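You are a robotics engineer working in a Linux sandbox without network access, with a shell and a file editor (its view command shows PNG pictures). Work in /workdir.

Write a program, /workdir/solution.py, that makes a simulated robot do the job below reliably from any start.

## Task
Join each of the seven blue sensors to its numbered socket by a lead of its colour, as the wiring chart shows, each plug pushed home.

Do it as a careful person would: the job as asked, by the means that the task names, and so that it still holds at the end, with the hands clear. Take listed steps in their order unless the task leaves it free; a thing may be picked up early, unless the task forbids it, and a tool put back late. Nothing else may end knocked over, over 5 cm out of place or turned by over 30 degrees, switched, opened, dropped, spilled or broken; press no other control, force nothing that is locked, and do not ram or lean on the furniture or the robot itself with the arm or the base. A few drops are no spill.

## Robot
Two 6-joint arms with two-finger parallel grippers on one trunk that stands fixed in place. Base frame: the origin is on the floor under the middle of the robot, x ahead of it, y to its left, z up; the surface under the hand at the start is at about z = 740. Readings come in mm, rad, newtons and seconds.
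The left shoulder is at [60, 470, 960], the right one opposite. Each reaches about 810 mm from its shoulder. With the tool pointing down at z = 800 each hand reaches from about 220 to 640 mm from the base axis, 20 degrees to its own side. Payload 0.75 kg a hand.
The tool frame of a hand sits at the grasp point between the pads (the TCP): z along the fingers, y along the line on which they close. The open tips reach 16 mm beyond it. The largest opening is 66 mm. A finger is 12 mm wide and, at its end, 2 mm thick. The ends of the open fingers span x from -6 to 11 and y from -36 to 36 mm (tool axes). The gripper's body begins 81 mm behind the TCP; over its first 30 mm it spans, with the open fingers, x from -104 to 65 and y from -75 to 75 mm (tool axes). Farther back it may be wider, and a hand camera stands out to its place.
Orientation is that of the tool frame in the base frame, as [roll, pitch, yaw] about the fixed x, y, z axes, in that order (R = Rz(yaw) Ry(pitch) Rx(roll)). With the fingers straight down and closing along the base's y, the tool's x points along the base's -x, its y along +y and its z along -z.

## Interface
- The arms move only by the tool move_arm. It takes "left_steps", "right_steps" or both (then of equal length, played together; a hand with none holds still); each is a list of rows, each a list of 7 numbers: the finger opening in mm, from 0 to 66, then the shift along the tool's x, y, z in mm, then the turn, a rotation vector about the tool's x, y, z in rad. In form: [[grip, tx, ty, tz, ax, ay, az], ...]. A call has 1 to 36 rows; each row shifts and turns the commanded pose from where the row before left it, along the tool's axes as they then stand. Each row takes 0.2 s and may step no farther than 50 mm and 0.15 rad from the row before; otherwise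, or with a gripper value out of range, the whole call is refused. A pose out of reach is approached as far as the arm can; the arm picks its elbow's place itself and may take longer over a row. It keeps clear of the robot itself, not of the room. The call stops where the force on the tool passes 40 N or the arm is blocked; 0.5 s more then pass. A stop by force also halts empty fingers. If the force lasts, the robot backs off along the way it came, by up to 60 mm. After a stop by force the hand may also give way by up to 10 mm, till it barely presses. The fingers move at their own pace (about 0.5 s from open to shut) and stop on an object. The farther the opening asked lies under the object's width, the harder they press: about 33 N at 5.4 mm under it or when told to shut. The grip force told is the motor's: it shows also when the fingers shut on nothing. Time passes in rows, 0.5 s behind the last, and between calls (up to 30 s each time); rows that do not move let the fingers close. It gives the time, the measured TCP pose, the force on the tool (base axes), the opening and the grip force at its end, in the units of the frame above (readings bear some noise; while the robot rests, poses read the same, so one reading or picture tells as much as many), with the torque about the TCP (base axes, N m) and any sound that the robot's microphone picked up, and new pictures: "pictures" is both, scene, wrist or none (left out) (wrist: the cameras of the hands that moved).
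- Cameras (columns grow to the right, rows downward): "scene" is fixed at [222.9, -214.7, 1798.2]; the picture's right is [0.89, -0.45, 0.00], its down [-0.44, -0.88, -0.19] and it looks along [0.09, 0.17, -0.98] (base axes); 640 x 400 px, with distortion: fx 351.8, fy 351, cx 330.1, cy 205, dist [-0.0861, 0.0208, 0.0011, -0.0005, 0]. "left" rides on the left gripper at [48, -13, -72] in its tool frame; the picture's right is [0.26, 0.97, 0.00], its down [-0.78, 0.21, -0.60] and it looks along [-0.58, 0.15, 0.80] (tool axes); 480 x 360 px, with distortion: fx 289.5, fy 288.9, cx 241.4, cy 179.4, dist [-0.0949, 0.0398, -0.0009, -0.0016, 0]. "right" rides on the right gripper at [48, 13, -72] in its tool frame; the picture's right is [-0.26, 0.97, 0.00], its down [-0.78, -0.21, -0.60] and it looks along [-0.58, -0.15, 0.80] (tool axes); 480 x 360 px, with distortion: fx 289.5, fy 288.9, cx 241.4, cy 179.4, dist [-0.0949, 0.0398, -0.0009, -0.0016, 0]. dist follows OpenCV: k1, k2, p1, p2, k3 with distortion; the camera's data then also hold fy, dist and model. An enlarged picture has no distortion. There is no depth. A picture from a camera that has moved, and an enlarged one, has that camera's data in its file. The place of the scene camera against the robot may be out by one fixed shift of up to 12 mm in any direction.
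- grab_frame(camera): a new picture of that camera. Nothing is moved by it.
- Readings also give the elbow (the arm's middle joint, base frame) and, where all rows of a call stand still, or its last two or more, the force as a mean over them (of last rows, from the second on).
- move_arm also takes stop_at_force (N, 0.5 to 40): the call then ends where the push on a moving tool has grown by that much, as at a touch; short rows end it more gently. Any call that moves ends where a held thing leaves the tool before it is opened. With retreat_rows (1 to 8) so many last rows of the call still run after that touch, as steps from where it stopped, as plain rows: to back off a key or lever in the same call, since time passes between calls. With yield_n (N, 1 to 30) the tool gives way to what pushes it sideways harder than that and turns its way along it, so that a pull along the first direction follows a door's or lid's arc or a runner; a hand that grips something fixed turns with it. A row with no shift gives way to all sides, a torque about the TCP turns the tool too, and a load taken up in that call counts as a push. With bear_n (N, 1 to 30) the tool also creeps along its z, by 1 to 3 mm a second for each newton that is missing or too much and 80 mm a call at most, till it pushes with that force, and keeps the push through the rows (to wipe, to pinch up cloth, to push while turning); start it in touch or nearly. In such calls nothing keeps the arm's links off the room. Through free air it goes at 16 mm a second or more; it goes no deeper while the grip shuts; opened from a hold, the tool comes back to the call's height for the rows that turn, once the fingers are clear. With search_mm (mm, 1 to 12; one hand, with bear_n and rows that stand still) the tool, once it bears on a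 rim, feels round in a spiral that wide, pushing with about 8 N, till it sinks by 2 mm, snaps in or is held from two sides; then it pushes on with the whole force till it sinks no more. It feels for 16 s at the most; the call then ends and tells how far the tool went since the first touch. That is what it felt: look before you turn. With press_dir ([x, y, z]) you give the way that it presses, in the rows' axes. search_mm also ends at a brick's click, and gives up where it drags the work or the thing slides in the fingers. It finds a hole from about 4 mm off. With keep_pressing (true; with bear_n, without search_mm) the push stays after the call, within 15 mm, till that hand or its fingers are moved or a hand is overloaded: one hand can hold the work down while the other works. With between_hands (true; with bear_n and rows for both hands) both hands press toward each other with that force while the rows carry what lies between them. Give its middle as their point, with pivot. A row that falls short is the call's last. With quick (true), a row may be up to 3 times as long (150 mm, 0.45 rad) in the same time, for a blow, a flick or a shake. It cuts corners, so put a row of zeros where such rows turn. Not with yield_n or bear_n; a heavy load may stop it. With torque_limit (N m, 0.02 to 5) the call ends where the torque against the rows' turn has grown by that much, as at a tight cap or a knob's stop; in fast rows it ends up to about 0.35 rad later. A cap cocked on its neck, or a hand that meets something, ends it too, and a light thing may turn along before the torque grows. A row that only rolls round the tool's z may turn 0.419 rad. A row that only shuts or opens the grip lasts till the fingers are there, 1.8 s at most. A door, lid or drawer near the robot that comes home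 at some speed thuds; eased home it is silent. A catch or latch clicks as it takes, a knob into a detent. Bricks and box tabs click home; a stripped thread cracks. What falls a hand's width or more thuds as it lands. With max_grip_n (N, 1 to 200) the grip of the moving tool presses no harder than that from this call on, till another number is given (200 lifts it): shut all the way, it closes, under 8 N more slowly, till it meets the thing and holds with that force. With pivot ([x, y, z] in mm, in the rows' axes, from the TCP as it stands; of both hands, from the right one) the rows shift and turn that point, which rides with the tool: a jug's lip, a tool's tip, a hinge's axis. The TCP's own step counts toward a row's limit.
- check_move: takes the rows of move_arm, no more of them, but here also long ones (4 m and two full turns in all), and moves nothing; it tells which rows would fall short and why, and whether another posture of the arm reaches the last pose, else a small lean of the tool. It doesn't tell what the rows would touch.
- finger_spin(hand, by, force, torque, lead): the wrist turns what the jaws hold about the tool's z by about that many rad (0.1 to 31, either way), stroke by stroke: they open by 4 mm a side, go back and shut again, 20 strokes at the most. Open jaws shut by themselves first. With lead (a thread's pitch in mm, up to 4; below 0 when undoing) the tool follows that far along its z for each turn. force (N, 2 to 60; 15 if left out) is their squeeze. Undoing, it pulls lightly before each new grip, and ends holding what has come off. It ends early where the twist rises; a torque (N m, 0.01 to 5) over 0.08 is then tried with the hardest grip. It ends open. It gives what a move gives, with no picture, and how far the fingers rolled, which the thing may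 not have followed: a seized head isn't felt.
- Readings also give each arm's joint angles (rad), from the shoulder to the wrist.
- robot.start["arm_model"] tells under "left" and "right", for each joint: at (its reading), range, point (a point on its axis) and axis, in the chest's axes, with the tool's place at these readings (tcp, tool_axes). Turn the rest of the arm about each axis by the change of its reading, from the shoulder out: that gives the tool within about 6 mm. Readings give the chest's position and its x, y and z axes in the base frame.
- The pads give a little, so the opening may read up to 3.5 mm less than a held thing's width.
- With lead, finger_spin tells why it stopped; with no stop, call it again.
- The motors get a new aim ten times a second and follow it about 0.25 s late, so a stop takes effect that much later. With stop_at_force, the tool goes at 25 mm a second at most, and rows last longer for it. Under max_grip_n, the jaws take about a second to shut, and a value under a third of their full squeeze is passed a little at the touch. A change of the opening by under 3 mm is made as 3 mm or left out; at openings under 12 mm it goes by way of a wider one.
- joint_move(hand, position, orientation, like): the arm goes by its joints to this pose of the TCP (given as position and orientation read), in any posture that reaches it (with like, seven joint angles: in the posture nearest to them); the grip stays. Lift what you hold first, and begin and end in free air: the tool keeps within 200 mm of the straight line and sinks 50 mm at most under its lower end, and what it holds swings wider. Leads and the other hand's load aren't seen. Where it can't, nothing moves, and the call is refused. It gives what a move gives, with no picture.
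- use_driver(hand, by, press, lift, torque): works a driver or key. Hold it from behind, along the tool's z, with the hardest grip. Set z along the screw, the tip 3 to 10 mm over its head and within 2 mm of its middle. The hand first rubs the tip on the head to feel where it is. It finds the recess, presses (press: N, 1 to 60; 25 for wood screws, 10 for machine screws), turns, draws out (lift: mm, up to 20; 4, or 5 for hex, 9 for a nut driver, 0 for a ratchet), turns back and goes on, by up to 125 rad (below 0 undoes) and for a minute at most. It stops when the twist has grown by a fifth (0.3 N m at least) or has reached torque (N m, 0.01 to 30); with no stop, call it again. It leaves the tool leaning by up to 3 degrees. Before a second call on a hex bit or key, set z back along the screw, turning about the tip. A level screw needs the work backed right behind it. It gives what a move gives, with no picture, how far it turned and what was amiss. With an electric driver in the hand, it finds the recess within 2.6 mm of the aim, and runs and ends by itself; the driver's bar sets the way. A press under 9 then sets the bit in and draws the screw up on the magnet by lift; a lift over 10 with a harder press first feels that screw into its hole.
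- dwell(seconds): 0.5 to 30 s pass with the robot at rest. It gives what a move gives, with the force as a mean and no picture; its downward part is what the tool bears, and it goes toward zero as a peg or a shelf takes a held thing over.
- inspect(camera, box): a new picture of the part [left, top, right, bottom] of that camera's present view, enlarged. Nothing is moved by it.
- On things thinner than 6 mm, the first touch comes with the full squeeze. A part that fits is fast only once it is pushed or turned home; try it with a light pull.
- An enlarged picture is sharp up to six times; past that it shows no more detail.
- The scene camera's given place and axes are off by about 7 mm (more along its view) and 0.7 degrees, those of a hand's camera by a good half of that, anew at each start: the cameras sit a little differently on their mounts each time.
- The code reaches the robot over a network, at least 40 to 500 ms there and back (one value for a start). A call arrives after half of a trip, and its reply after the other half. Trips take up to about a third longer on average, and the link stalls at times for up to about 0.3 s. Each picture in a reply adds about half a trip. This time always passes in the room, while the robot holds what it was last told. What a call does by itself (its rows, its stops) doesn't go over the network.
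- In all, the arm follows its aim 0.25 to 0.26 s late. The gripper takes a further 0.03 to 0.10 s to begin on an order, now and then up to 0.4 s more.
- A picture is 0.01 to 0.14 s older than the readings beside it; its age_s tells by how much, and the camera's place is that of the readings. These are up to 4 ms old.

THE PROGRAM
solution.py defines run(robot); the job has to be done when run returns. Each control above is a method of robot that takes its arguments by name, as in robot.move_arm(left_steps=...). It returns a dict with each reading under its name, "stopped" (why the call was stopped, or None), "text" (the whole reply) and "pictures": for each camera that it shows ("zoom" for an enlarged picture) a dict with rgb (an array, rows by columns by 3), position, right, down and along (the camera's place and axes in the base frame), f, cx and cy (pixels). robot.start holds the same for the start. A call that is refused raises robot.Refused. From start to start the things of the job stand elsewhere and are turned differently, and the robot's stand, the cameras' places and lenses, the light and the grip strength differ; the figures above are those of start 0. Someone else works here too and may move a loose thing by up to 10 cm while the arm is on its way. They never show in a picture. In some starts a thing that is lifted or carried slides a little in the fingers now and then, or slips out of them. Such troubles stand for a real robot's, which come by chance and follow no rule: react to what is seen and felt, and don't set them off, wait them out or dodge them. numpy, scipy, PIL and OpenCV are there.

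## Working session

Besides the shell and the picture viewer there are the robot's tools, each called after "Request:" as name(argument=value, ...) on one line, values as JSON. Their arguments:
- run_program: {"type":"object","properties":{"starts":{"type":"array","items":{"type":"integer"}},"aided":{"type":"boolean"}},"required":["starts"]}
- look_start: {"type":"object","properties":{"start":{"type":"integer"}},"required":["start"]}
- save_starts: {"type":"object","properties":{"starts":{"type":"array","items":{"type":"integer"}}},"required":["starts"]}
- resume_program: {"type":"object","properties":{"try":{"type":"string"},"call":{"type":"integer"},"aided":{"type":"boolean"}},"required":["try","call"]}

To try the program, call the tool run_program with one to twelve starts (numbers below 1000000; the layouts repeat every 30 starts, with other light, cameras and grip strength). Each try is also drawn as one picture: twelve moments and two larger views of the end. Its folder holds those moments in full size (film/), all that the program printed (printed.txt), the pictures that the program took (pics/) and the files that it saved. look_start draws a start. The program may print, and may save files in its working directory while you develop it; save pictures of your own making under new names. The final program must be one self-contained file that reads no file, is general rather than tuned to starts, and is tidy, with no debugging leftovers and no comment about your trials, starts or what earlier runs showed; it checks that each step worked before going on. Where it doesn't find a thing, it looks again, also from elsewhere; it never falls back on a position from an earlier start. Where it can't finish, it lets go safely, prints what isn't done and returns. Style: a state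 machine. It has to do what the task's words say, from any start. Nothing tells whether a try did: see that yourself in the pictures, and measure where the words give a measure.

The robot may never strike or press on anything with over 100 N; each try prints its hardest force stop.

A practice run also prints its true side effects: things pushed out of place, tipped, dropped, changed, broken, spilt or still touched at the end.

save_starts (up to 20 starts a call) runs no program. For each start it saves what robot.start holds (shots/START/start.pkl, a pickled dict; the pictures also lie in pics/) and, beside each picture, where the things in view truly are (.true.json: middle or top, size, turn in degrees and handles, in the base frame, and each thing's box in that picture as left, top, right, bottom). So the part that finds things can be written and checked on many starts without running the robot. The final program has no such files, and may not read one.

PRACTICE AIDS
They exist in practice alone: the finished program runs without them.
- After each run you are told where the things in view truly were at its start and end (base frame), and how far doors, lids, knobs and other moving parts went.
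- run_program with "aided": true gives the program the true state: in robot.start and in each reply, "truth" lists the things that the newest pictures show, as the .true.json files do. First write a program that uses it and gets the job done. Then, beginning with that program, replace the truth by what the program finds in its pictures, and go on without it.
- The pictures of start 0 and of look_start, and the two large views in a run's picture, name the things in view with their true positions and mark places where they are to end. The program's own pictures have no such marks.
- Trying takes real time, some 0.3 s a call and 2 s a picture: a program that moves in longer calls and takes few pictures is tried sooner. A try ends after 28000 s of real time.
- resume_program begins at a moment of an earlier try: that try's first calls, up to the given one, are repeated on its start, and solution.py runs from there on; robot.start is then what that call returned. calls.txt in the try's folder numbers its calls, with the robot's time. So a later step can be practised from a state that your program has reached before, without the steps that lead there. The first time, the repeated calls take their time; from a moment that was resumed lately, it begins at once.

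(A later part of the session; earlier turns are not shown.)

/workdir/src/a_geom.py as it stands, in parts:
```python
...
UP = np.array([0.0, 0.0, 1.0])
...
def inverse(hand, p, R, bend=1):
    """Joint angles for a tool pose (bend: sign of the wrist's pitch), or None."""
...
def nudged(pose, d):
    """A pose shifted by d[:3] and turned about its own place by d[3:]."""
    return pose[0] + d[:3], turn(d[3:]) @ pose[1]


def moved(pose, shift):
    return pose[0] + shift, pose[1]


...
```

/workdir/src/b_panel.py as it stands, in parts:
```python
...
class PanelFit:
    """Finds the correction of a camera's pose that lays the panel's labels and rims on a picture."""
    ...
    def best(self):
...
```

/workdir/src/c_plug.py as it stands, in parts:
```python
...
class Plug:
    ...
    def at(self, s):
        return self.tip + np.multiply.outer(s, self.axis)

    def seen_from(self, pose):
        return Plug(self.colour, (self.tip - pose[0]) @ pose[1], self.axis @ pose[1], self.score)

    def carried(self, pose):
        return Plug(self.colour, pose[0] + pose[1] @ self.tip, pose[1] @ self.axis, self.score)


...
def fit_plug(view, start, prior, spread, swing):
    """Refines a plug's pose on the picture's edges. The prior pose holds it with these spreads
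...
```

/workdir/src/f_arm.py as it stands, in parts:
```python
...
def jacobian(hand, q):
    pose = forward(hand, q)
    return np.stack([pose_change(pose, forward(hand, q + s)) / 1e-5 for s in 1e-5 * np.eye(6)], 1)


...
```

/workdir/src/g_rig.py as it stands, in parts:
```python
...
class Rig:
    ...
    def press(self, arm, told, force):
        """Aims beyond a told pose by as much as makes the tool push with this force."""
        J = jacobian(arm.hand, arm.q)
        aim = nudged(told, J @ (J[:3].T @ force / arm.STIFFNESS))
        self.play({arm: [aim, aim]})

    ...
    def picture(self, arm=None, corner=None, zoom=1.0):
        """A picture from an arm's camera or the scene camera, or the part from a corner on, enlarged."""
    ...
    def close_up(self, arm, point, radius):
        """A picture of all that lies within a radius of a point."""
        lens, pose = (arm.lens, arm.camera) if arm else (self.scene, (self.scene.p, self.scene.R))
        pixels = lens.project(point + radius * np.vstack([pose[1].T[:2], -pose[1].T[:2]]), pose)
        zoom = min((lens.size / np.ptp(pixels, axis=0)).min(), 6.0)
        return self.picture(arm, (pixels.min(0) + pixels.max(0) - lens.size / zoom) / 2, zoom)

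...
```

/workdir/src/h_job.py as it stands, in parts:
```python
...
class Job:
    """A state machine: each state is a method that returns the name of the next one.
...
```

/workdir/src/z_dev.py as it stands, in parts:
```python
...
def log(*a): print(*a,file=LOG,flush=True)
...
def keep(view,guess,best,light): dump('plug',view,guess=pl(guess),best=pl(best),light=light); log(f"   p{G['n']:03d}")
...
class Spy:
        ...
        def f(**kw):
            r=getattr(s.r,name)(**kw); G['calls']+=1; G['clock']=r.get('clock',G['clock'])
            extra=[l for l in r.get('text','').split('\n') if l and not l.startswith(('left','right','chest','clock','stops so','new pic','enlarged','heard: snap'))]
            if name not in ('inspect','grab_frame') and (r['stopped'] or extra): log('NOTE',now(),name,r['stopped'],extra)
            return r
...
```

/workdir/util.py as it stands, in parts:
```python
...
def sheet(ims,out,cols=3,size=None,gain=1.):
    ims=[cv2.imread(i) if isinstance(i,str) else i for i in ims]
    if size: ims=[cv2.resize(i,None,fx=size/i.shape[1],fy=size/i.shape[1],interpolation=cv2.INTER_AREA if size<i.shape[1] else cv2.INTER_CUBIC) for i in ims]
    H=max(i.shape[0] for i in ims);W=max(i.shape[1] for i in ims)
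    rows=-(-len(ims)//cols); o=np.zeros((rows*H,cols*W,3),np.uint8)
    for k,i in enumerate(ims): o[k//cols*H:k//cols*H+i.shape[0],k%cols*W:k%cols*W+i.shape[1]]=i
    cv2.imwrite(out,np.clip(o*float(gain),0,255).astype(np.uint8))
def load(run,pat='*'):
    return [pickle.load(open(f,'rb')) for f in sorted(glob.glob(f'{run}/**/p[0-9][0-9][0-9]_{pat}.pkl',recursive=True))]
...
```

```bash
cd /workdir && ./sm 038 | sed 's/ t[0-9]*#/#/g' | cut -c1-200 | uniq | head -190; cat show.py t19.py; ls runs/038_start67 | head -20
```

```text
## 038_start60
 s2 r c0.0 l66 [1p#77] [1p#114] 
 s1 l c0.0 r66 [1p#177] [1p#211] 
 s0 l c0.0 r66 [2p#272] [1p#319] 
 s3 r c0.0 r31 [1p#378] [1p#415] 
 s4 r c0.3 l66 [1p#479] 
   !plug_socket#515 the plug doesn't go home [('l', array([-159.0, 2 
   !plug_socket#662 the plug doesn't go home [('l', array([-159.0, 2 
   !unplug#777 the plug doesn't come out [('l', array([-159.0,  {t1371#803 move_arm stopped in row 6 (rig} 
   !unplug#794 the arm was stopped (stopped in row 6 (right han 
## 038_start61
 s1 r c0.6 l66 [1p#83] [1p#120] 
 s2 r c0.0 l66 [1p#185] [1p#221] 
 s0 l c0.0 r66 [1p#281] [1p#316] 
 s3 r c0.0 r31 [1p#375] [1p#412] 
 s4 r c6.4 l31 
   !hang_lead#455 the left arm can't reach there [('l', array([538 
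   !hang_lead#458 the left arm can't reach there [('l', array([538 
 s4 r c0.1 l66 [1p#506] {t1064#581 move_arm stopped in row 4 (rig} 
   !plug_socket#544 the arm was stopped (stopped in row 4 (right han {t1066#584 move_arm stopped in row 4 (rig} 
   !recover#583 the arm was stopped (stopped in row 4 (right han [4p#588] 
 s5 r c1.8 l66 [1p#650] [1p#686] 
 s6 r c0.5 r31 [1p#739] [1p#774] 
## 038_start62
 s1 r c0.0 l66 [1p#77] [1p#114] 
 s0 l c0.0 r66 [1p#170] [1p#207] 
 s2 r c0.0 l66 [1p#266] [1p#304] 
 s3 r c0.0 r31 [1p#363] [1p#399] 
 s4 r c0.0 l66 [1p#459] [1p#497] 
 s5 r c0.0 l66 [1p#555] [2p#595] 
 s6 r c0.0 r31 [1p#650] [1p#685] 
## 038_start63
 s2 r c0.0 l66 [1p#77] [1p#115] 
 s1 l c0.0 r66 [1p#174] [1p#210] 
 s3 r c0.0 l66 [1p#269] [1p#304] 
 s4 r c0.0 l66 [1p#370] [1p#406] 
 s5 r c0.0 r31 [1p#467] [1p#509] 
 s6 r c0.3 l66 [1p#569] [1p#608] 
 s0 l c1.5 r66 [1p#673] [1p#710] 
## 038_start64
 s1 l c0.0 r66 [1p#78] [1p#113] 
 s2 r c0.0 l66 [1p#167] [1p#203] 
 s3 r c0.0 r31 [1p#262] [1p#301] 
 s0 l c0.0 l31 [1p#358] [1p#393] 
 s4 r c0.0 l66 [1p#452] [2p#488] 
 s5 r c0.5 l66 
   !pick_up#521 the plug isn't where it lay [('l', array([534.0, 
 s5 r c5.0 l31 
   !pick_up#536 the plug isn't where it lay [('l', array([531.0, 
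 s5 r c7.5 l66 
   !pick_up#551 the plug isn't where it lay [('l', array([532.0, 
 s5 r c9.1 l66 
   !pick_up#566 the plug isn't where it lay [('l', array([566.0, 
 s5 r c5.1 l31 [1p#633] [1p#667] 
 s6 r c2.1 r31 {t1293#707 move_arm stopped in row 1 (rig} [1p#724] [1p#763] 
## 038_start65
 s0 r c0.0 r31 [1p#71] [1p#109] 
 s1 r c0.2 r31 [1p#167] [1p#204] 
 s2 r c0.7 l66 [1p#264] [1p#301] 
 s3 r c0.0 r31 [1p#356] [1p#391] 
 s4 r c2.0 l66 [1p#453] [1p#491] 
 s5 r c0.0 l66 [1p#562] [1p#597] 
 s6 r c0.6 l66 [1p#660] [1p#695] 
## 038_start66
 s1 r c0.0 r31 [1p#78] [1p#114] 
 s0 l c0.0 r66 [2p#177] [1p#217] 
 s2 r c1.9 l66 [1p#275] [1p#312] 
 s3 r c0.0 r31 {t635#355 move_arm stopped in row 1 (righ} 
   !pick_up#344 the right hand doesn't hold the lead [('l', arra 
 s3 r c5.0 r31 {t683#381 move_arm stopped in row 1 (righ} 
   !pick_up#370 the right hand doesn't hold the lead [('l', arra 
 s3 r c7.6 r66 {t729#405 move_arm stopped in row 1 (righ} 
   !pick_up#396 the arm was stopped (stopped in row 1 (right han 
 s3 r c9.5 r31 {t778#430 move_arm stopped in row 1 (righ} 
   !pick_up#419 the arm was stopped (stopped in row 1 (right han 
 s3 r c9.8 l66 
   !plug_sensor#486 the plug doesn't go home [('l', array([395.0, 52 
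   !plug_sensor#715 the plug doesn't go home [('l', array([392.0, 51 [42p#914] {t1553#982 move_arm stopped in row 2 (rig} 
   !plug_socket#963 the arm was stopped (stopped in row 2 (right han 
   !plug_socket#986 the plug doesn't go home [('l', array([-136.0, 2 
   !unplug#1187 the plug doesn't come out [('l', array([-136.0,  {t1840#1215 move_arm stopped in row 6 (ri} 
   !unplug#1204 the arm was stopped (stopped in row 6 (right han {t1843#1218 move_arm None ['heard: pop']} 
 s3 r c0.1 l66 
   !take_hanging#1250 the right arm can't reach there [('l', array([26 
   !take_hanging#1267 the right arm can't reach there [('l', array([26 
## 038_start67
 s0 l c0.0 r66 [1p#83] [1p#119] 
 s1 r c2.1 r31 {t299#162 move_arm stopped in row 4 (righ} 
   !pick_up#151 the arm was stopped (stopped in row 4 (right han 
 s1 r c2.2 r31 {t344#187 move_arm stopped in row 4 (righ} 
   !pick_up#178 the arm was stopped (stopped in row 4 (right han 
 s1 r c7.2 r66 [1p#263] [1p#298] 
 s2 r c2.0 l66 [1p#360] [1p#397] 
 s3 r c1.0 r31 [1p#457] [6p#492] 
 s4 r c6.0 l66 {t1031#557 move_arm None ['heard: thud, t} [1p#580] [1p#616] 
 s5 r c7.3 l31 [1p#694] [2p#729] 
   !choose_lead#752 no lead of the next colour is within reach [('l' 
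   !choose_lead#781 no lead of the next colour is within reach [('l' 
   !choose_lead#808 no lead of the next colour is within reach [('l' 
   !choose_lead#835 no lead of the next colour is within reach [('l' 
   !choose_lead#862 no lead of the next colour is within reach [('l' 
   !choose_lead#889 no lead of the next colour is within reach [('l' 
   !choose_lead#916 no lead of the next colour is within reach [('l' 
   !choose_lead#943 no lead of the next colour is within reach [('l' 
   !choose_lead#970 no lead of the next colour is within reach [('l' 
   !choose_lead#997 no lead of the next colour is within reach [('l' 
   !choose_lead#1024 no lead of the next colour is within reach [('l' 
   !choose_lead#1051 no lead of the next colour is within reach [('l' 
## 038_start68
 s4 r c0.0 l66 [1p#74] [1p#111] 
 s5 r c0.0 r31 [3p#170] [1p#218] 
 s6 r c0.0 r31 [1p#274] [2p#308] 
 s3 l c0.0 l31 [1p#371] [1p#407] 
 s2 l c0.0 l31 [1p#464] [1p#498] 
 s1 l c0.0 l31 {t1055#540 move_arm stopped in row 1 (lef} 
   !pick_up#532 the left hand doesn't hold the lead [('l', array 
 s1 l c0.0 l31 [2p#584] [2p#623] 
 s0 l c0.3 r66 [1p#698] [1p#737] 
## 038_start69
 s0 r c0.2 l66 [1p#76] [1p#112] 
 s1 r c0.2 r31 [1p#173] [1p#208] 
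 s2 r c0.0 l66 [1p#270] [1p#307] 
 s3 r c0.0 r31 {t597#349 move_arm stopped in row 1 (righ} 
   !pick_up#339 the right hand doesn't hold the lead [('l', arra 
 s3 r c0.0 r31 [1p#391] [1p#429] 
 s4 r c0.0 l66 [1p#497] [3p#536] 
 s5 r c5.6 l31 
   !hang_lead#594 the left arm can't reach there [('l', array([593 
   !hang_lead#597 the left arm can't reach there [('l', array([593 
 s5 r c0.0 l66 [1p#651] [1p#687] 
 s6 r c1.1 r31 [1p#742] [6p#777] 
## 038_start70
 s0 l c0.0 r66 [1p#73] [1p#110] 
 s1 r c0.1 l66 [1p#175] [1p#211] 
 s2 r c0.0 l66 [4p#273] 
   !plug_socket#313 the plug doesn't go home [('l', array([-162.0, 2 
   !plug_socket#509 the plug doesn't go home [('l', array([-162.0, 2 {t1222#694 move_arm None ['heard: thud']} {t1255#708 move_arm None ['heard: pop']} 
   !unplug#695 the plug doesn't come out [('l', array([-162.0,  
   !unplug#711 the right hand doesn't hold the lead [('l', arra 
   !unplug#722 the right hand doesn't hold the lead [('l', arra 
   !unplug#731 the right hand doesn't hold the lead [('l', arra 
   !unplug#740 the right hand doesn't hold the lead [('l', arra 
   !unplug#750 the right hand doesn't hold the lead [('l', arra 
   !unplug#760 the right hand doesn't hold the lead [('l', arra 
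   !unplug#770 the right hand doesn't hold the lead [('l', arra 
   !unplug#782 the right hand doesn't hold the lead [('l', arra 
   !unplug#792 the right hand doesn't hold the lead [('l', arra 
## 038_start71
 s2 r c0.0 l66 [1p#78] [1p#114] 
 s3 r c0.0 l66 [1p#171] [1p#206] 
 s1 l c0.0 r66 [1p#270] [1p#305] 
 s4 r c1.6 l66 [1p#360] [1p#396] 
 s0 l c1.8 l31 [1p#450] [1p#486] 
 s5 r c4.0 r31 [1p#544] [1p#580] 
from dev import *
# show.py RUN names [a:b] [cols] [width]
vs=views(sys.argv[1],*sys.argv[2].split(','))
if len(sys.argv)>3 and sys.argv[3]!='-':
    if ':' in sys.argv[3]: a,b=sys.argv[3].split(':'); vs=[v for v in vs if int(a)<=int(v.name[:3])<=int(b)]
    else: vs=[v for v in vs if int(v.name[:3]) in map(int,sys.argv[3].split(','))]
W=int(sys.argv[5]) if len(sys.argv)>5 else 380; ims=[]
for v in vs:
    k=W/v.size[0]; im=cv2.resize(v.rgb[:,:,::-1],None,fx=k,fy=k,interpolation=cv2.INTER_AREA); im=np.clip(im*min(2,200/np.percentile(im,95)),0,255).astype(np.uint8)
    if hasattr(v,'d'): dots(im,v.project(PanelFit(v,v.panel,None).points,nudged((v.p,v.R),v.d)),k)
    if getattr(v,'best',None): drawplug(im,v,mkplug(v.best),k)
    elif getattr(v,'guess',None): drawplug(im,v,mkplug(v.guess),k,(255,0,255))
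    cv2.putText(im,v.name,(4,16),0,.5,(0,255,0),1); ims.append(im)
sheet(ims,'v/a.png',int(sys.argv[4]) if len(sys.argv)>4 else 5); print(len(ims))
from dev import *
ims=[]
for a in sys.argv[2:]:
    s,ns=a.split(':')
    for n in ns.split(','):
        v=lv(glob.glob(f'runs/{sys.argv[1]}_start{s}/p{int(n):03d}_*.pkl')[0])
        k=316/v.size[0]; im=cv2.resize(v.rgb[:,:,::-1],None,fx=k,fy=k,interpolation=cv2.INTER_AREA)
        if hasattr(v,'guess'): drawplug(im,v,mkplug(v.best or v.guess),k,(0,0,255) if v.best else (255,0,255))
        cv2.putText(im,f'{s} {n} '+(f'{v.best[3]:.2f}' if getattr(v,'best',None) else ''),(4,16),0,.5,(0,255,0),2); ims.append(im)
sheet(ims,'v/a.png',6)
c0000_find_panel.ck
c0006_calibrate.ck
c0032_read_chart.ck
c0041_choose_lead.ck
c0049_pick_up.ck
c0060_hang_lead.ck
c0064_take_hanging.ck
c0083_plug_sensor.ck
c0105_hand_over.ck
c0119_plug_socket.ck
c0141_choose_lead.ck
c0151_pick_up.ck
c0164_recover.ck
c0168_choose_lead.ck
c0178_pick_up.ck
c0189_recover.ck
c0193_choose_lead.ck
c0203_pick_up.ck
c0216_hang_lead.ck
c0220_take_hanging.ck
```

```bash
cd /workdir && grep -n "CHOSE\|survey\|NOTE\|SETBACK" runs/038_start67/log.txt | cut -c1-220 | head -40; ls runs/038_start67/s*.jpg | head -20; ls runs/038_start67/film | head -20
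```

```text
27:survey 0.0 s001 y0.89 o0.87 y0.86 o0.85 o0.83 y0.83 y0.82 o0.79 y0.78 b0.77 b0.76 b0.76 y0.75 b0.75 b0.52 b0.40
28:CHOSE 0 left 0.0 right 66.0 yellow [529.5 -298.9 747.2] [80.0 0.00 0.00]
105:survey 2.1 s021 y0.89 o0.87 y0.86 o0.85 y0.84 o0.83 y0.82 o0.79 b0.76 b0.76 b0.76 b0.72 b0.52 b0.40
106:CHOSE 1 right 2.1 right 31.0 yellow [360.5 -294.4 747.2] [55.0 0.00 0.00]
111:NOTE t299#162 move_arm stopped in row 4 (right hand): the held thing left the tool; the commanded pose is now the measured one ['stopped in row 4 (right hand): the held thing left the tool; the commanded pose is now 
112:SETBACK the arm was stopped (stopped in row 4 (right hand): the held thing left the tool; the commanded pose is now the measured one) [('l', array([-161.0, 236.0, 1085.0]), 28.2), ('r', array([379.0, -328.0, 821.0]),
116:survey 2.2 s025 y0.89 o0.88 y0.86 o0.85 y0.85 o0.83 y0.83 o0.79 b0.77 b0.76 b0.74 b0.74 b0.52 b0.47 b0.40
117:CHOSE 1 right 2.2 right 31.0 yellow [328.5 -311.4 747.2] [55.0 0.00 0.00]
122:NOTE t344#187 move_arm stopped in row 4 (right hand): the held thing left the tool; the commanded pose is now the measured one ['stopped in row 4 (right hand): the held thing left the tool; the commanded pose is now 
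123:SETBACK the arm was stopped (stopped in row 4 (right hand): the held thing left the tool; the commanded pose is now the measured one) [('l', array([-161.0, 236.0, 1084.0]), 28.2), ('r', array([349.0, -345.0, 822.0]),
127:survey 7.2 s029 y0.90 o0.88 y0.86 o0.85 y0.83 o0.82 y0.82 o0.79 b0.77 b0.76 b0.75 b0.73 b0.52 b0.40
128:CHOSE 1 right 7.2 right 66.0 yellow [329.3 -307.4 747.2] [80.0 0.00 0.00]
236:survey 2.0 s061 y0.89 o0.88 o0.85 o0.83 y0.82 o0.79 b0.67 b0.66 b0.57 b0.52 b0.50 b0.40
237:CHOSE 2 right 2.0 left 66.0 orange [471.5 150.9 747.2] [80.0 0.00 0.00]
318:survey 1.0 s083 y0.89 o0.88 o0.85 y0.83 b0.73 b0.72 b0.67 b0.66 b0.52 b0.47 b0.44 b0.40
319:CHOSE 3 right 1.0 right 31.0 black [481.7 -319.3 747.2] [55.0 15.0 0.00]
408:survey 6.0 s105 y0.89 o0.88 o0.85 y0.83 b0.73 b0.72 b0.52 b0.47 b0.45 b0.40
409:CHOSE 4 right 6.0 left 66.0 orange [313.4 66.7 747.2] [80.0 0.00 0.00]
417:NOTE t1031#557 move_arm None ['heard: thud, thud']
489:survey 7.3 s125 b0.74 b0.71 b0.52 b0.47 b0.45 b0.40
490:CHOSE 5 right 7.3 left 31.0 black [606.1 174.2 747.2] [55.0 0.00 0.00]
583:survey inf s149 b0.52 b0.40
584:survey inf s150 
585:survey inf s151 y0.52 y0.37
586:survey inf s152 
587:survey inf s153 o0.41 b0.38
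588:SETBACK no lead of the next colour is within reach [('l', array([-161.0, 237.0, 1086.0]), 7.5), ('r', array([-134.0, -245.0, 1085.0]), 8.5)]
592:survey inf s155 b0.52 b0.47 b0.40
593:survey inf s156 
594:survey inf s157 y0.58 y0.44 y0.44 y0.43
595:survey inf s158 
596:survey inf s159 o0.42 b0.39
597:SETBACK no lead of the next colour is within reach [('l', array([-161.0, 236.0, 1086.0]), 7.5), ('r', array([-135.0, -244.0, 1085.0]), 8.5)]
601:survey inf s161 b0.52 b0.40
602:survey inf s162 
603:survey inf s163 y0.65 y0.61 y0.52 y0.39 y0.39
604:survey inf s164 
605:survey inf s165 o0.41 b0.40
606:SETBACK no lead of the next colour is within reach [('l', array([-160.0, 236.0, 1086.0]), 7.5), ('r', array([-134.0, -245.0, 1085.0]), 8.5)]
610:survey inf s167 b0.52 b0.40
runs/038_start67/s001.jpg
runs/038_start67/s021.jpg
runs/038_start67/s025.jpg
runs/038_start67/s029.jpg
runs/038_start67/s061.jpg
runs/038_start67/s083.jpg
runs/038_start67/s105.jpg
runs/038_start67/s125.jpg
runs/038_start67/s149.jpg
runs/038_start67/s150.jpg
runs/038_start67/s151.jpg
runs/038_start67/s152.jpg
runs/038_start67/s153.jpg
runs/038_start67/s155.jpg
runs/038_start67/s156.jpg
runs/038_start67/s157.jpg
runs/038_start67/s158.jpg
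runs/038_start67/s159.jpg
runs/038_start67/s161.jpg
runs/038_start67/s162.jpg
00_0s.png
01_51s.png
02_138s.png
03_221s.png
04_378s.png
05_585s.png
06_908s.png
07_1123s.png
08_1403s.png
09_1619s.png
10_1899s.png
11_2069s.png
```

```bash
cd /workdir && python3 -c "
import cv2,numpy as np
ims=[cv2.imread(f'runs/038_start67/s{n}.jpg') for n in ('001','105','125')]
im=np.vstack(ims); cv2.imwrite('v/a.png',cv2.resize(im,None,fx=0.8,fy=0.8,interpolation=cv2.INTER_AREA))"; ./lg 038_start67 408,425 200
```

```text
survey 6.0 s105 y0.89 o0.88 o0.85 y0.83 b0.73 b0.72 b0.52 b0.47 b0.45 b0.40
CHOSE 4 6.0 left 66.0 orange [313.4 66.7 747.2] [80.0 0.00 0.00]
== pick_up t993#546
 cand 0.37 0.32 [-0.17 4.0 -1.5] [-0.20 0.98 0.00]
 cand 0.19 0.03 [-4.2 -3.3 -0.95] [-0.03 1.00 -0.04]
 cand 0.1 0.03 [2.8 5.1 -0.58] [-0.19 0.98 0.02]
 p106
shut left 2.9 [-63.8 0.61 21.2] [0.99 -0.00 -0.17]
== hang_lead t1023#556
NOTE t1031#557 move_arm None ['heard: thud, thud']
== take_hanging t1044#560
 cand 0.95 0.86 [-6.9 -18.7 24.0] [0.09 -0.03 1.00]
 p107
watch t1052#563 [310.1 -18.5 952.1] [0.09 -0.03 1.00] 0.86 [40.6 -19.0 -317.3]
 cand 0.95 0.9 [-4.5 -5.0 24.0] [0.10 -0.06 0.99]
 p108
watch t1054#565 [312.5 -4.8 952.1] [0.10 -0.06 0.99] 0.9 [43.0 -5.4 -317.5]
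 cand 0.97 0.96 [-6.0 -14.2 24.8] [0.10 -0.03 0.99]
```

View /workdir/v/a.png

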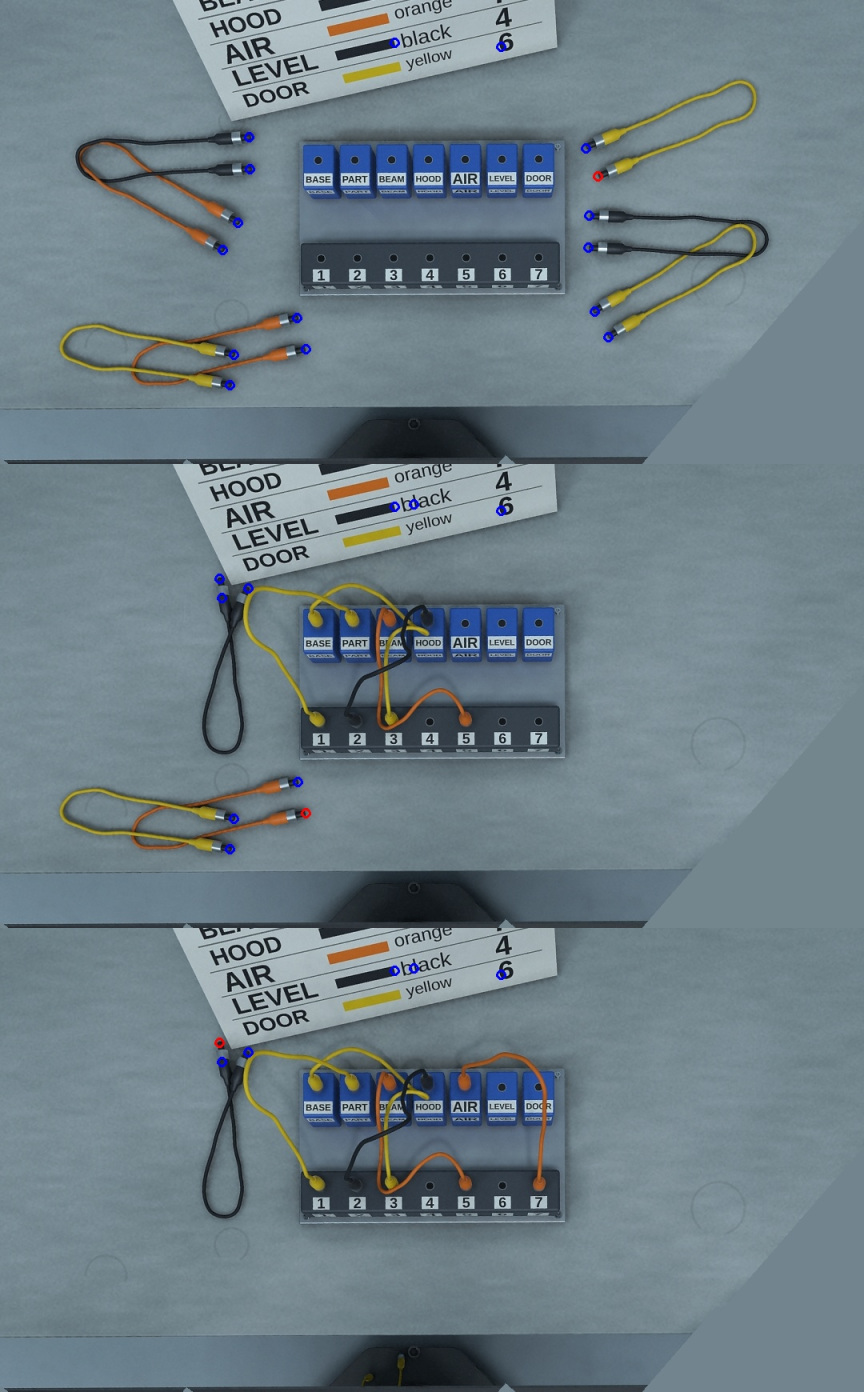

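```bash
cd /workdir && python3 -c "
import cv2,numpy as np
from dev import sheet
ims=[]
for s in range(60,72):
    im=cv2.imread(f'runs/038_start{s}/s001.jpg')[40:540]; im=cv2.resize(im,None,fx=0.6,fy=0.6,interpolation=cv2.INTER_AREA); cv2.putText(im,str(s),(4,20),0,.7,(0,255,0),2); ims.append(im)
sheet(ims,'v/a.png',3)"; ls shots | tr '\n' ' '
```

```text
0 1 10 11 12 13 14 15 16 17 18 19 2 20 21 22 23 24 25 26 27 28 29 3 4 5 6 7 8 9 
```

View /workdir/v/a.png

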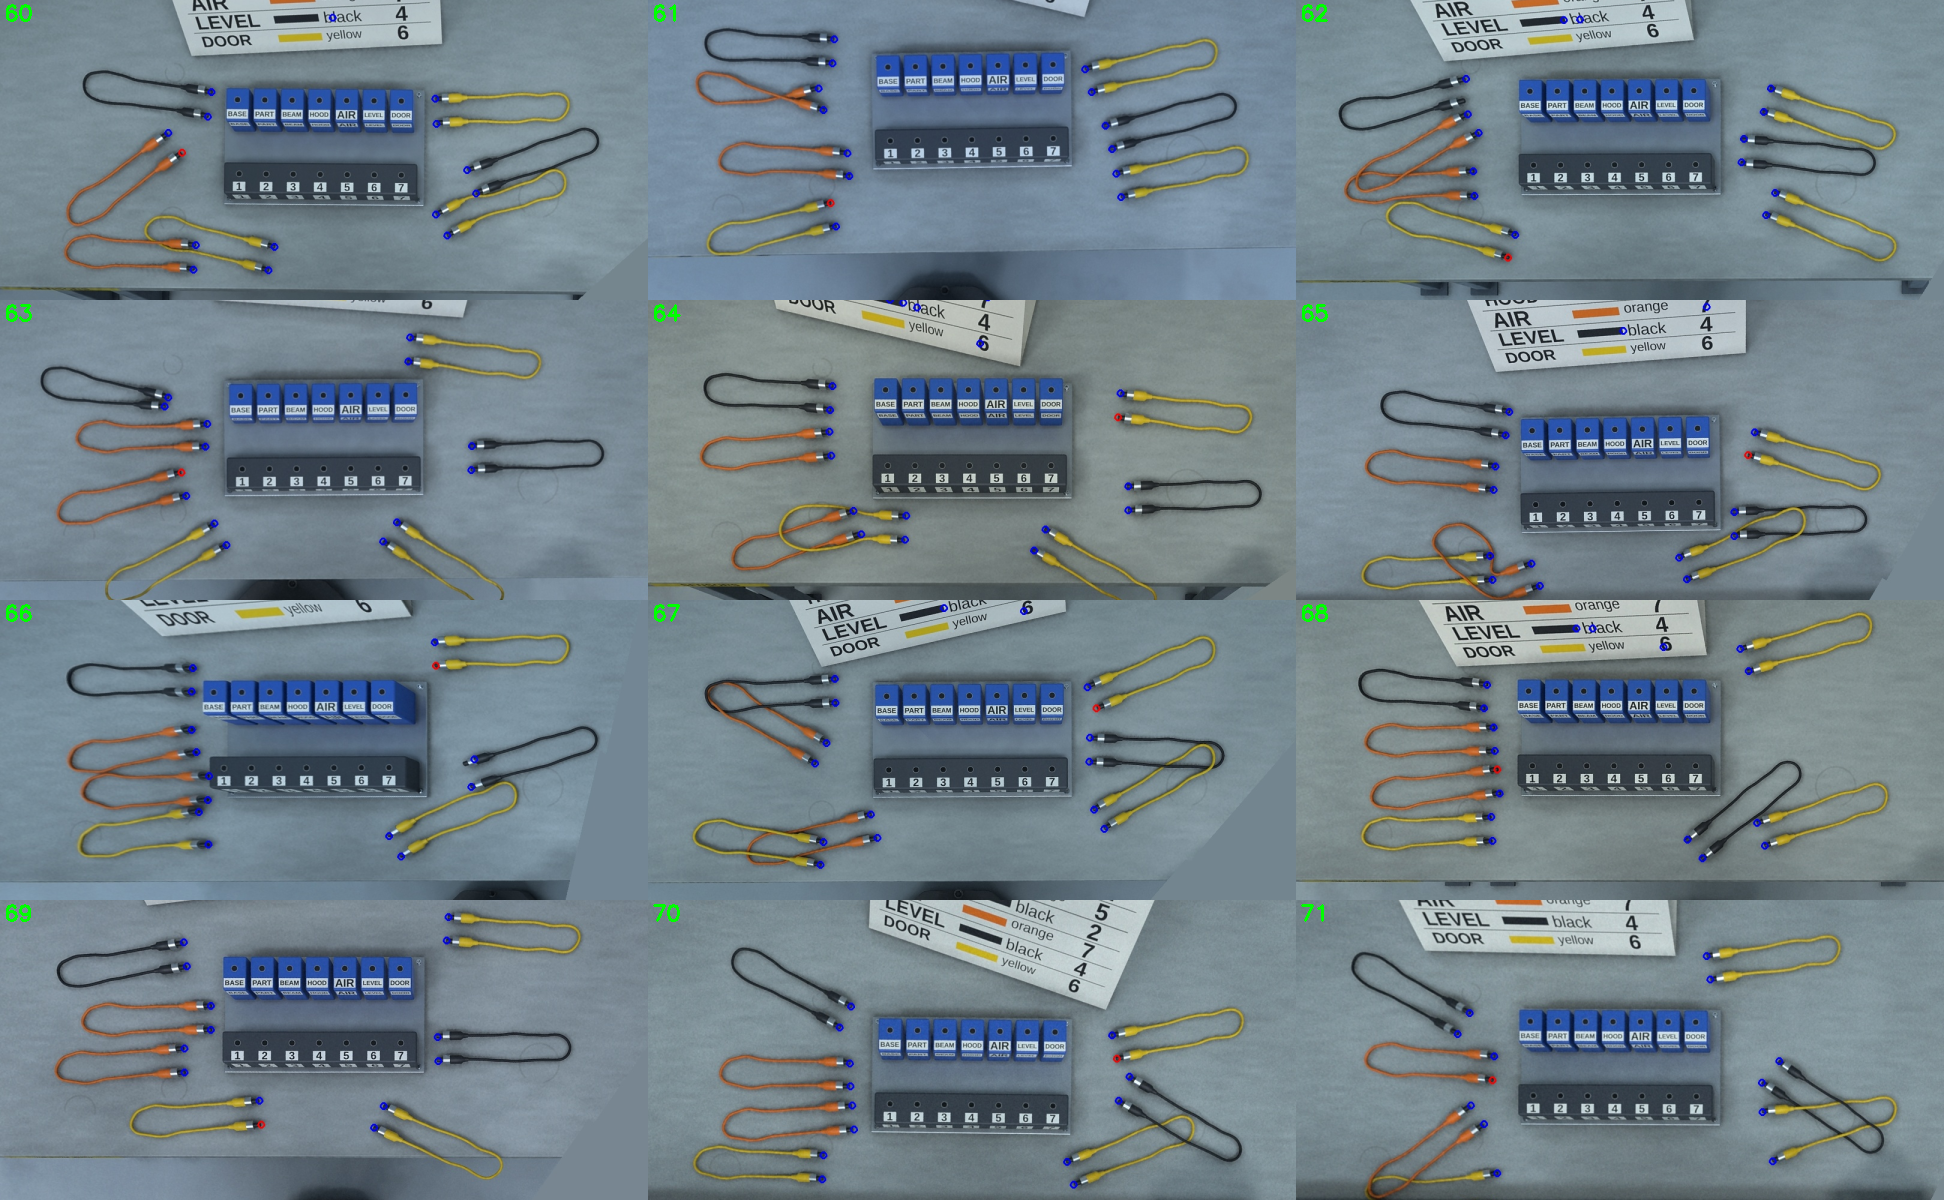

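```bash
cd /workdir && awk '/== plug_socket t.*#515/,/SETBACK/' runs/038_start60/log.txt | grep -v "cand\|^   p[0-9]" | sed 's/right //; s/  */ /g' | cut -c1-110 | tr '\n' ';' | sed 's/; push /|/g' | tr ';' '\n' | head -50; echo; awk '/== plug_socket t.*#313/,/SETBACK/' runs/038_start70/log.txt | grep -v "cand\|^   p[0-9]" | sed 's/right //; s/  */ /g' | cut -c1-110 | tr '\n' ';' | sed 's/; push /|/g' | tr ';' '\n' | head -24; cat t17.py
```

```text
== plug_socket t964#515
held 13.1 [27.6 0.77 21.5] [-0.84 -0.03 -0.54] 0.81
sight 75 [-0.03 0.33 0.91 -0.13 0.19 -0.13]
sight 92 [0.23 -0.44 -0.33 0.07 -0.02 0.09]
held 13.1 [27.8 0.62 21.2] [-0.85 -0.03 -0.53] 0.73
 peck 6 [0.00 0.00 0.00] [0.75 -0.24 -2.6]|5 3.5 |10 5.7 |14 6.2 |18 7.3 |22 7.4 |25 9.8 
 peck 6 [0.25 0.00 0.00] [-1.31 0.01 -4.0]|5 5.5 |10 6.4 |14 8.1 |18 8.5 |22 9.3 |25 9.8 
 peck 6 [0.25 0.00 0.00] [0.23 -2.7 -3.4]|5 3.3 |10 3.7 |14 3.6 |18 3.8 |22 5.3 |25 5.6 
 peck 6 [0.00 0.25 0.00] [-0.25 1.49 -5.2]|5 7.6 |10 9.9 |14 10.9 |18 11.7 |22 12.0 |25 13.8 
 peck 6 [0.25 0.75 0.00] [1.08 1.6 -4.7]|5 5.9 |10 5.7 |14 5.9 |18 5.8 |22 7.7 |25 9.4 
held 13.1 [13.6 -0.13 19.3] [-0.60 0.01 -0.80] 0.91
sight 78 [0.51 -0.51 -0.61 0.06 -0.18 0.07]
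sight 78 [0.27 -0.00 -0.02 -0.02 0.01 0.03]
held 13.1 [13.6 -0.11 19.6] [-0.62 0.00 -0.79] 0.86
 peck 6 [0.25 0.75 0.00] [1.10 0.16 -2.7]|5 3.2 |10 4.1 |14 5.6 |18 5.6 |22 5.8 |25 5.7 
 peck 6 [0.00 1.25 0.00] [0.40 -0.13 -3.1]|5 3.4 |10 4.1 |14 5.5 |18 5.8 |22 5.9 |25 6.0 
 peck 6 [0.00 1.5 0.00] [0.35 1.9 -1.07]|5 1.0 
 peck 6 [-0.50 1.25 0.00] [0.37 0.19 -3.0]|5 3.4 |10 4.1 |14 4.8 |18 5.3 |22 5.3 |25 5.4 
 peck 6 [-0.75 1.8 0.00] [-1.09 4.0 -0.45]
held 13.1 [11.6 0.08 20.7] [-0.50 -0.01 -0.87] 0.85
sight 75 [0.06 -0.10 -0.16 -0.02 -0.04 0.03]
sight 65 [0.25 -0.12 -0.14 0.03 -0.00 0.07]
held 13.1 [11.5 0.09 20.6] [-0.50 -0.01 -0.87] 0.6
 peck 6 [-0.75 1.8 0.00] [1.5 2.4 -0.74]|5 0.9 
 peck 6 [-0.75 1.8 0.00] [-0.64 2.2 -0.60]|5 0.7 
 peck 6 [2.2 0.50 0.00] [2.0 0.12 -3.4]|5 3.7 |10 4.8 |14 5.6 |18 5.5 |22 5.7 |25 5.6 
 peck 6 [-1.25 1.8 0.00] [-1.01 2.0 -0.81]|5 0.9 
 peck 6 [-1.25 -1.8 0.00] [-1.11 -1.7 -0.86]|5 0.9 
held 13.1 [11.8 0.01 20.1] [-0.53 -0.00 -0.85] 0.88
sight 75 [0.14 -0.11 -0.04 -0.03 -0.07 0.01]
sight 69 [0.19 -0.22 -0.09 0.01 0.03 0.01]
held 13.1 [12.9 0.20 19.5] [-0.57 -0.01 -0.82] 0.74
 peck 6 [1.5 -2.0 0.00] [2.5 -2.0 -0.74]|5 0.6 
 peck 6 [0.00 1.00 0.00] [-1.04 1.5 -0.57]|5 0.6 
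 peck 6 [1.25 -2.2 0.00] [0.57 -2.4 -0.62]|5 0.6 
 peck 6 [2.5 0.75 0.00] [0.37 -0.25 -2.6]|5 3.2 |10 5.2 |14 5.1 |18 5.2 |22 5.4 |25 5.4 
 peck 6 [2.5 0.75 0.00] [3.8 0.99 -0.54]
SETBACK the plug doesn't go home [('l', array([-159.0, 240.0, 1088.0]), 27.7), ('r', array([411.0, -237.0, 801

== plug_socket t662#313
held 13.0 [30.3 0.62 21.6] [-0.86 -0.03 -0.52] 0.81
sight 128 [-0.41 0.94 0.21 -0.07 0.09 -0.16]
sight 142 [0.00 0.03 0.06 0.02 -0.08 -0.01]
held 13.0 [30.3 0.53 21.4] [-0.86 -0.03 -0.51] 0.69
 peck 4 [0.00 0.00 0.00] [0.19 -0.80 -0.77]|5 1.4 
 peck 4 [0.00 0.00 0.00] [2.2 -1.25 -1.36]|5 1.8 |10 2.4 |14 2.7 |18 3.5 |22 5.0 |25 9.1 
 peck 4 [0.00 0.00 0.00] [-1.19 0.25 -3.9]|5 3.9 |10 4.6 |14 4.8 |18 5.5 |22 6.2 |25 8.0 
 peck 4 [-0.25 -0.50 0.00] [-2.5 -1.9 -6.8]|5 7.5 |10 7.8 |14 8.1 |18 9.6 |22 11.6 |25 19.8 
 peck 4 [-0.25 -0.50 0.00] [-2.2 -1.48 -6.6]|5 10.2 |10 15.0 |14 19.4 |18 19.8 |22 19.7 |25 19.6 
held 13.0 [30.3 0.53 21.4] [-0.86 -0.03 -0.51] 0
sight 123 [-0.59 0.90 0.80 -0.09 0.22 -0.32]
sight 149 [-0.00 -0.12 0.01 0.02 -0.04 0.00]
held 13.0 [30.2 0.49 21.3] [-0.86 -0.03 -0.51] 0
 peck 4 [-0.25 -0.50 0.00] [-1.24 -0.44 -5.8]|5 9.7 |10 18.0 |14 19.6 |18 19.9 |22 20.0 |25 19.9 
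 peck 4 [-0.25 -0.50 0.00] [-1.8 -1.5 -6.2]|5 10.0 |10 17.0 |14 19.6 |18 20.1 |22 19.9 |25 20.0 
 peck 4 [-0.25 -0.50 0.00] [-0.67 -0.56 -7.1]|5 10.4 |10 14.4 |14 19.7 |18 20.0 |22 20.0 |25 20.0 
 peck 4 [0.25 -0.50 0.00] [0.52 0.97 -4.6]|5 8.6 |10 18.4 |14 20.0 |18 20.1 |22 20.1 |25 20.0 
 peck 4 [0.25 -0.50 0.00] [0.75 -0.07 -4.8]|5 9.9 |10 17.9 |14 20.0 |18 20.0 |22 20.0 |25 20.0 
held 13.0 [30.2 0.49 21.3] [-0.86 -0.03 -0.51] 0
sight 126 [0.30 0.69 0.41 -0.02 0.12 -0.12]
sight 141 [0.15 -0.09 0.13 0.04 0.01 0.09]
held 13.0 [30.2 0.52 21.4] [-0.86 -0.03 -0.51] 0
 peck 4 [0.25 -0.25 0.00] [-2.1 -1.32 -5.7]|5 9.5 |10 16.6 |14 18.8 |18 19.8 |22 19.9 |25 19.7 
import re,glob,sys,numpy as np,collections
for d in sorted(glob.glob(f'runs/{sys.argv[1]}*')):
    print(d[-2:],end=': '); P=[]
    for l in open(d+'/log.txt'):
        w=l.replace('[',' ').replace(']',' ').split()
        if not w: continue
        if w[0]=='peck': P=[]
        if w[0]=='push': P.append((int(w[1]),float(w[2])))
        if w[0]=='SEATED': print(f"{w[3][0]}{'S' if int(w[1])>6 else 'k'}{P[-1][0] if P else 0}/{P[-1][1] if P else 0:.0f}",end=' ')
    print()
```

```bash
cd /workdir && python3 t17.py 038; python3 - <<'E'
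import glob,collections,numpy as np
D=collections.defaultdict(list)
for d in sorted(glob.glob('runs/038*')):
    P=[]
    for l in open(d+'/log.txt'):
        w=l.replace('[',' ').replace(']',' ').split()
        if not w: continue
        if w[0]=='peck': P=[]
        if w[0]=='push': P.append((int(w[1]),float(w[2])))
        if w[0]=='SEATED' and P: D[(int(w[1]),w[2])].append(P[-1][0])
for k in sorted(D): print(k,D[k])
E
python3 -c "
import json; d=json.load(open('shots/0/'+[f for f in __import__('os').listdir('shots/0') if f.endswith('true.json')][0])) if any(f.endswith('true.json') for f in __import__('os').listdir('shots/0')) else None; print(str(d)[:900])"; ls shots/0 shots/0/*/ | head
```

```text
60: oS18/11 ok18/11 yS18/11 yk18/12 yS18/10 yk18/11 bS14/11 bk14/11 oS18/11 
61: yS18/11 yk18/11 oS18/11 ok18/12 yS18/11 yk18/12 bS18/11 bk18/12 oS22/13 ok18/11 bS18/11 bk14/11 yS18/12 yk18/12 
62: yS18/11 yk14/11 yS18/11 yk18/11 oS18/11 ok14/11 bS18/11 bk14/12 oS18/11 ok14/11 bS18/11 bk14/11 yS18/12 yk18/11 
63: oS18/11 ok18/12 yS18/12 yk14/11 bS14/12 bk14/12 oS18/11 ok25/13 bS14/11 bk14/10 yS18/11 yk18/11 yS18/12 yk18/11 
64: yS14/11 yk18/12 oS18/12 ok18/12 bS18/12 bk18/11 yS14/10 yk18/11 oS18/12 ok18/12 bS14/12 bk14/11 yS18/12 yk14/11 
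65: yS18/11 yk14/11 yS14/11 yk18/11 oS18/11 ok14/10 bS14/11 bk14/11 oS18/11 ok18/11 bS14/11 bk14/11 yS14/12 yk18/12 
66: yS14/11 yk14/12 yS18/11 yk14/11 oS18/12 ok18/12 bS22/17 
67: yS18/11 yk18/11 yS14/11 yk14/11 oS18/12 ok18/12 bS14/11 bk18/11 oS18/11 ok18/11 bS18/12 bk18/12 
68: oS18/12 ok14/10 bS18/12 bk14/11 yS14/12 yk14/11 bS18/12 bk14/12 oS14/11 ok25/14 yS18/11 yk22/14 yS14/11 yk18/11 
69: yS18/12 yk18/12 yS18/12 yk18/12 oS18/12 ok18/12 bS14/11 bk18/12 oS25/12 ok25/15 bS18/12 bk18/12 yS18/12 yk18/11 
70: yS18/11 yk18/11 yS18/12 yk22/12 oS18/12 
71: oS14/11 ok14/11 bS14/10 bk14/11 yS18/12 yk18/12 oS18/10 ok14/11 yS14/12 yk22/12 bS14/11 bk14/11 
(0, 'left') [18, 14, 18, 22, 18]
(0, 'right') [18, 14, 18, 14, 14, 18, 22]
(1, 'left') [14]
(1, 'right') [14, 18, 14, 14, 18, 14, 18, 18, 14]
(2, 'left') [18, 18, 18, 18, 18, 14, 18, 18, 18, 22]
(2, 'right') [14, 18]
(3, 'right') [14, 14, 14, 14, 14, 18, 14, 18, 14]
(4, 'left') [25]
(4, 'right') [18, 18, 14, 18, 18, 14, 18, 18, 18, 14]
(5, 'right') [18, 18, 18, 14, 18, 14, 18]
(6, 'right') [18, 14, 25, 18, 18, 18, 14, 25, 14]
(7, 'left') [18, 18, 18, 18, 14, 18, 18, 14, 18, 14]
(7, 'right') [18, 18]
(8, 'left') [18, 18, 14, 18, 18]
(8, 'right') [18, 18, 14, 14, 14, 18, 18]
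(9, 'left') [14]
(9, 'right') [18, 18, 18, 18, 18, 18, 18, 18, 18, 18, 14]
(10, 'left') [18]
(10, 'right') [14, 18, 18, 14, 18, 14, 22, 14, 14, 14]
(11, 'right') [18, 22, 18, 18, 18, 18, 18, 18, 25, 18]
(12, 'right') [18, 18, 14, 14, 14, 18, 18, 18, 14]
(13, 'right') [18, 18, 18, 18, 14, 14, 18]
None
shots/0:
pics
start.pkl

shots/0/pics/:
000_left.json
000_left.png
000_left.true.json
000_right.json
000_right.png
```

```bash
cd /workdir && cp -r src old/src038 && cat > src/zz_exp.py <<'E'
def probe(job,arm,hole,tag):
    rig=job.rig; view=rig.picture(arm)
    J,spread=rig.calibration.spread(arm.hand,arm.q,arm.mount)
    fit=PanelFit(view,rig.panel,spread+np.diag(np.r_[[2.5]*3,[0.02]*3]**2)); d,_,count=fit.best()
    cam=nudged((view.p,view.R),d)
    g=arm.held.carried(arm.pose); mid=g.at(31.); c=arm.camera
    plug=PF(rig,arm,g)
    place=rig.panel.holes[hole]
    tau=(inverse(arm.hand,*arm.told)-arm.q)*arm.STIFFNESS/1000
    Jq=jacobian(arm.hand,arm.q)
    s=f"{tag} kin mid{mid-place} ax{np.degrees(g.axis[:2])} tau{tau} lev{Jq[2]/1000} F{arm.force}"
    t=g.seen_from(c).carried(cam); s+=f"\n        cam n{count} mid{t.at(31.)-place} ax{np.degrees(t.axis[:2])}"
    if plug:
        t=plug.seen_from(c).carried(cam); s+=f" plug mid{t.at(31.)-place} ax{np.degrees(t.axis[:2])} {plug.score:.2f}"
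    log(s,rig.heard)
def PF(rig,arm,g):
    view=rig.close_up(arm,g.at(24.),40); p=fit_plug(view,g,g,3.0,0.25); p=fit_plug(view,p,g,3.0,0.25); keep(view,g,p,arm.light); return p
def push_home(self,arm,touching,depth):
    rig=self.rig; hole=self.wiring[self.sensor][1] if self.half_done else 7+self.sensor
    probe(self,arm,hole,'0')
    for force in (5,10,14,16,18,20,22):
        if "snap" in rig.heard or (force>5 and depth()<1.6): break
        rig.press(arm,moved(touching,-min(depth()+2,10.5)*UP),-force*UP)
        probe(self,arm,hole,str(force))
    if depth()<1.6: return False
    raise ValueError('end')
Job.push_home=push_home
E
./mk 0 038_start60 515
```

```text
runs/038_start60/c0515_plug_socket.ck
1824 solution.py
```

Request:
resume_program(try="038_start60", call=515)

```text
start 60: the program ran to its end; ended at 1007 s after 39 calls; force stops 0; side effects: io orange lead2 a is still touched; picture: runs/039_start60/film.png
truly, at the start (base frame, mm): yellow sensor lead middle [324.0, 121.0, 743.0]; yellow plug middle [277.0, 15.0, 747.0], turned -15.0 degrees; yellow plug middle [316.0, 6.0, 747.0], turned 167.0 degrees; yellow sensor lead middle [401.0, -426.0, 743.0]; yellow plug middle [343.0, -329.0, 747.0], turned -152.0 degrees; yellow plug middle [378.0, -310.0, 747.0], turned 28.0 degrees; orange sensor lead middle [298.0, 254.0, 743.0]; orange plug middle [273.0, 141.0, 747.0], turned -4.0 degrees; orange plug middle [313.0, 139.0, 747.0], turned 178.0 degrees; black sensor lead middle [471.0, -478.0, 743.0]; black plug middle [412.0, -378.0, 747.0], turned -160.0 degrees; black plug middle [450.0, -364.0, 747.0], turned 21.0 degrees; orange sensor lead middle [400.0, 264.0, 743.0]; orange plug middle [450.0, 159.0, 747.0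], turned 35.0 degrees; orange plug middle [483.0, 183.0, 747.0], turned -143.0 degrees; black sensor lead middle [570.0, 229.0, 743.0]
truly, at the end (base frame, mm): yellow sensor lead middle [324.0, 121.0, 743.0]; yellow plug middle [277.0, 15.0, 747.0], turned -15.0 degrees; yellow plug middle [316.0, 6.0, 747.0], turned 167.0 degrees; yellow sensor lead middle [473.0, -19.0, 911.0]; yellow plug middle [421.0, -56.0, 797.0], turned -80.0 degrees; yellow plug middle [535.0, 33.0, 811.0], turned -127.0 degrees; orange sensor lead middle [484.0, -203.0, 910.0]; orange plug middle [417.0, -232.0, 801.0], turned 79.0 degrees; orange plug middle [535.0, -144.0, 811.0], turned 128.0 degrees; black sensor lead middle [495.0, -16.0, 895.0]; black plug middle [535.0, -100.0, 811.0], turned 89.0 degrees; black plug middle [420.0, -12.0, 797.0], turned 78.0 degrees; orange sensor lead middle [514.0, -154.0, 864.0]; orange plug middle [421.0, -145.0, 797.0], turned 78.0 degrees; orange plug middle [535.0, -57.0, 812.0], turned 140.0 degrees; black sensor lead middle [570.0, 229.0, 743.0]
EXC ValueError('end')
done [2, 1, 0, 3] t1005#554 43
```

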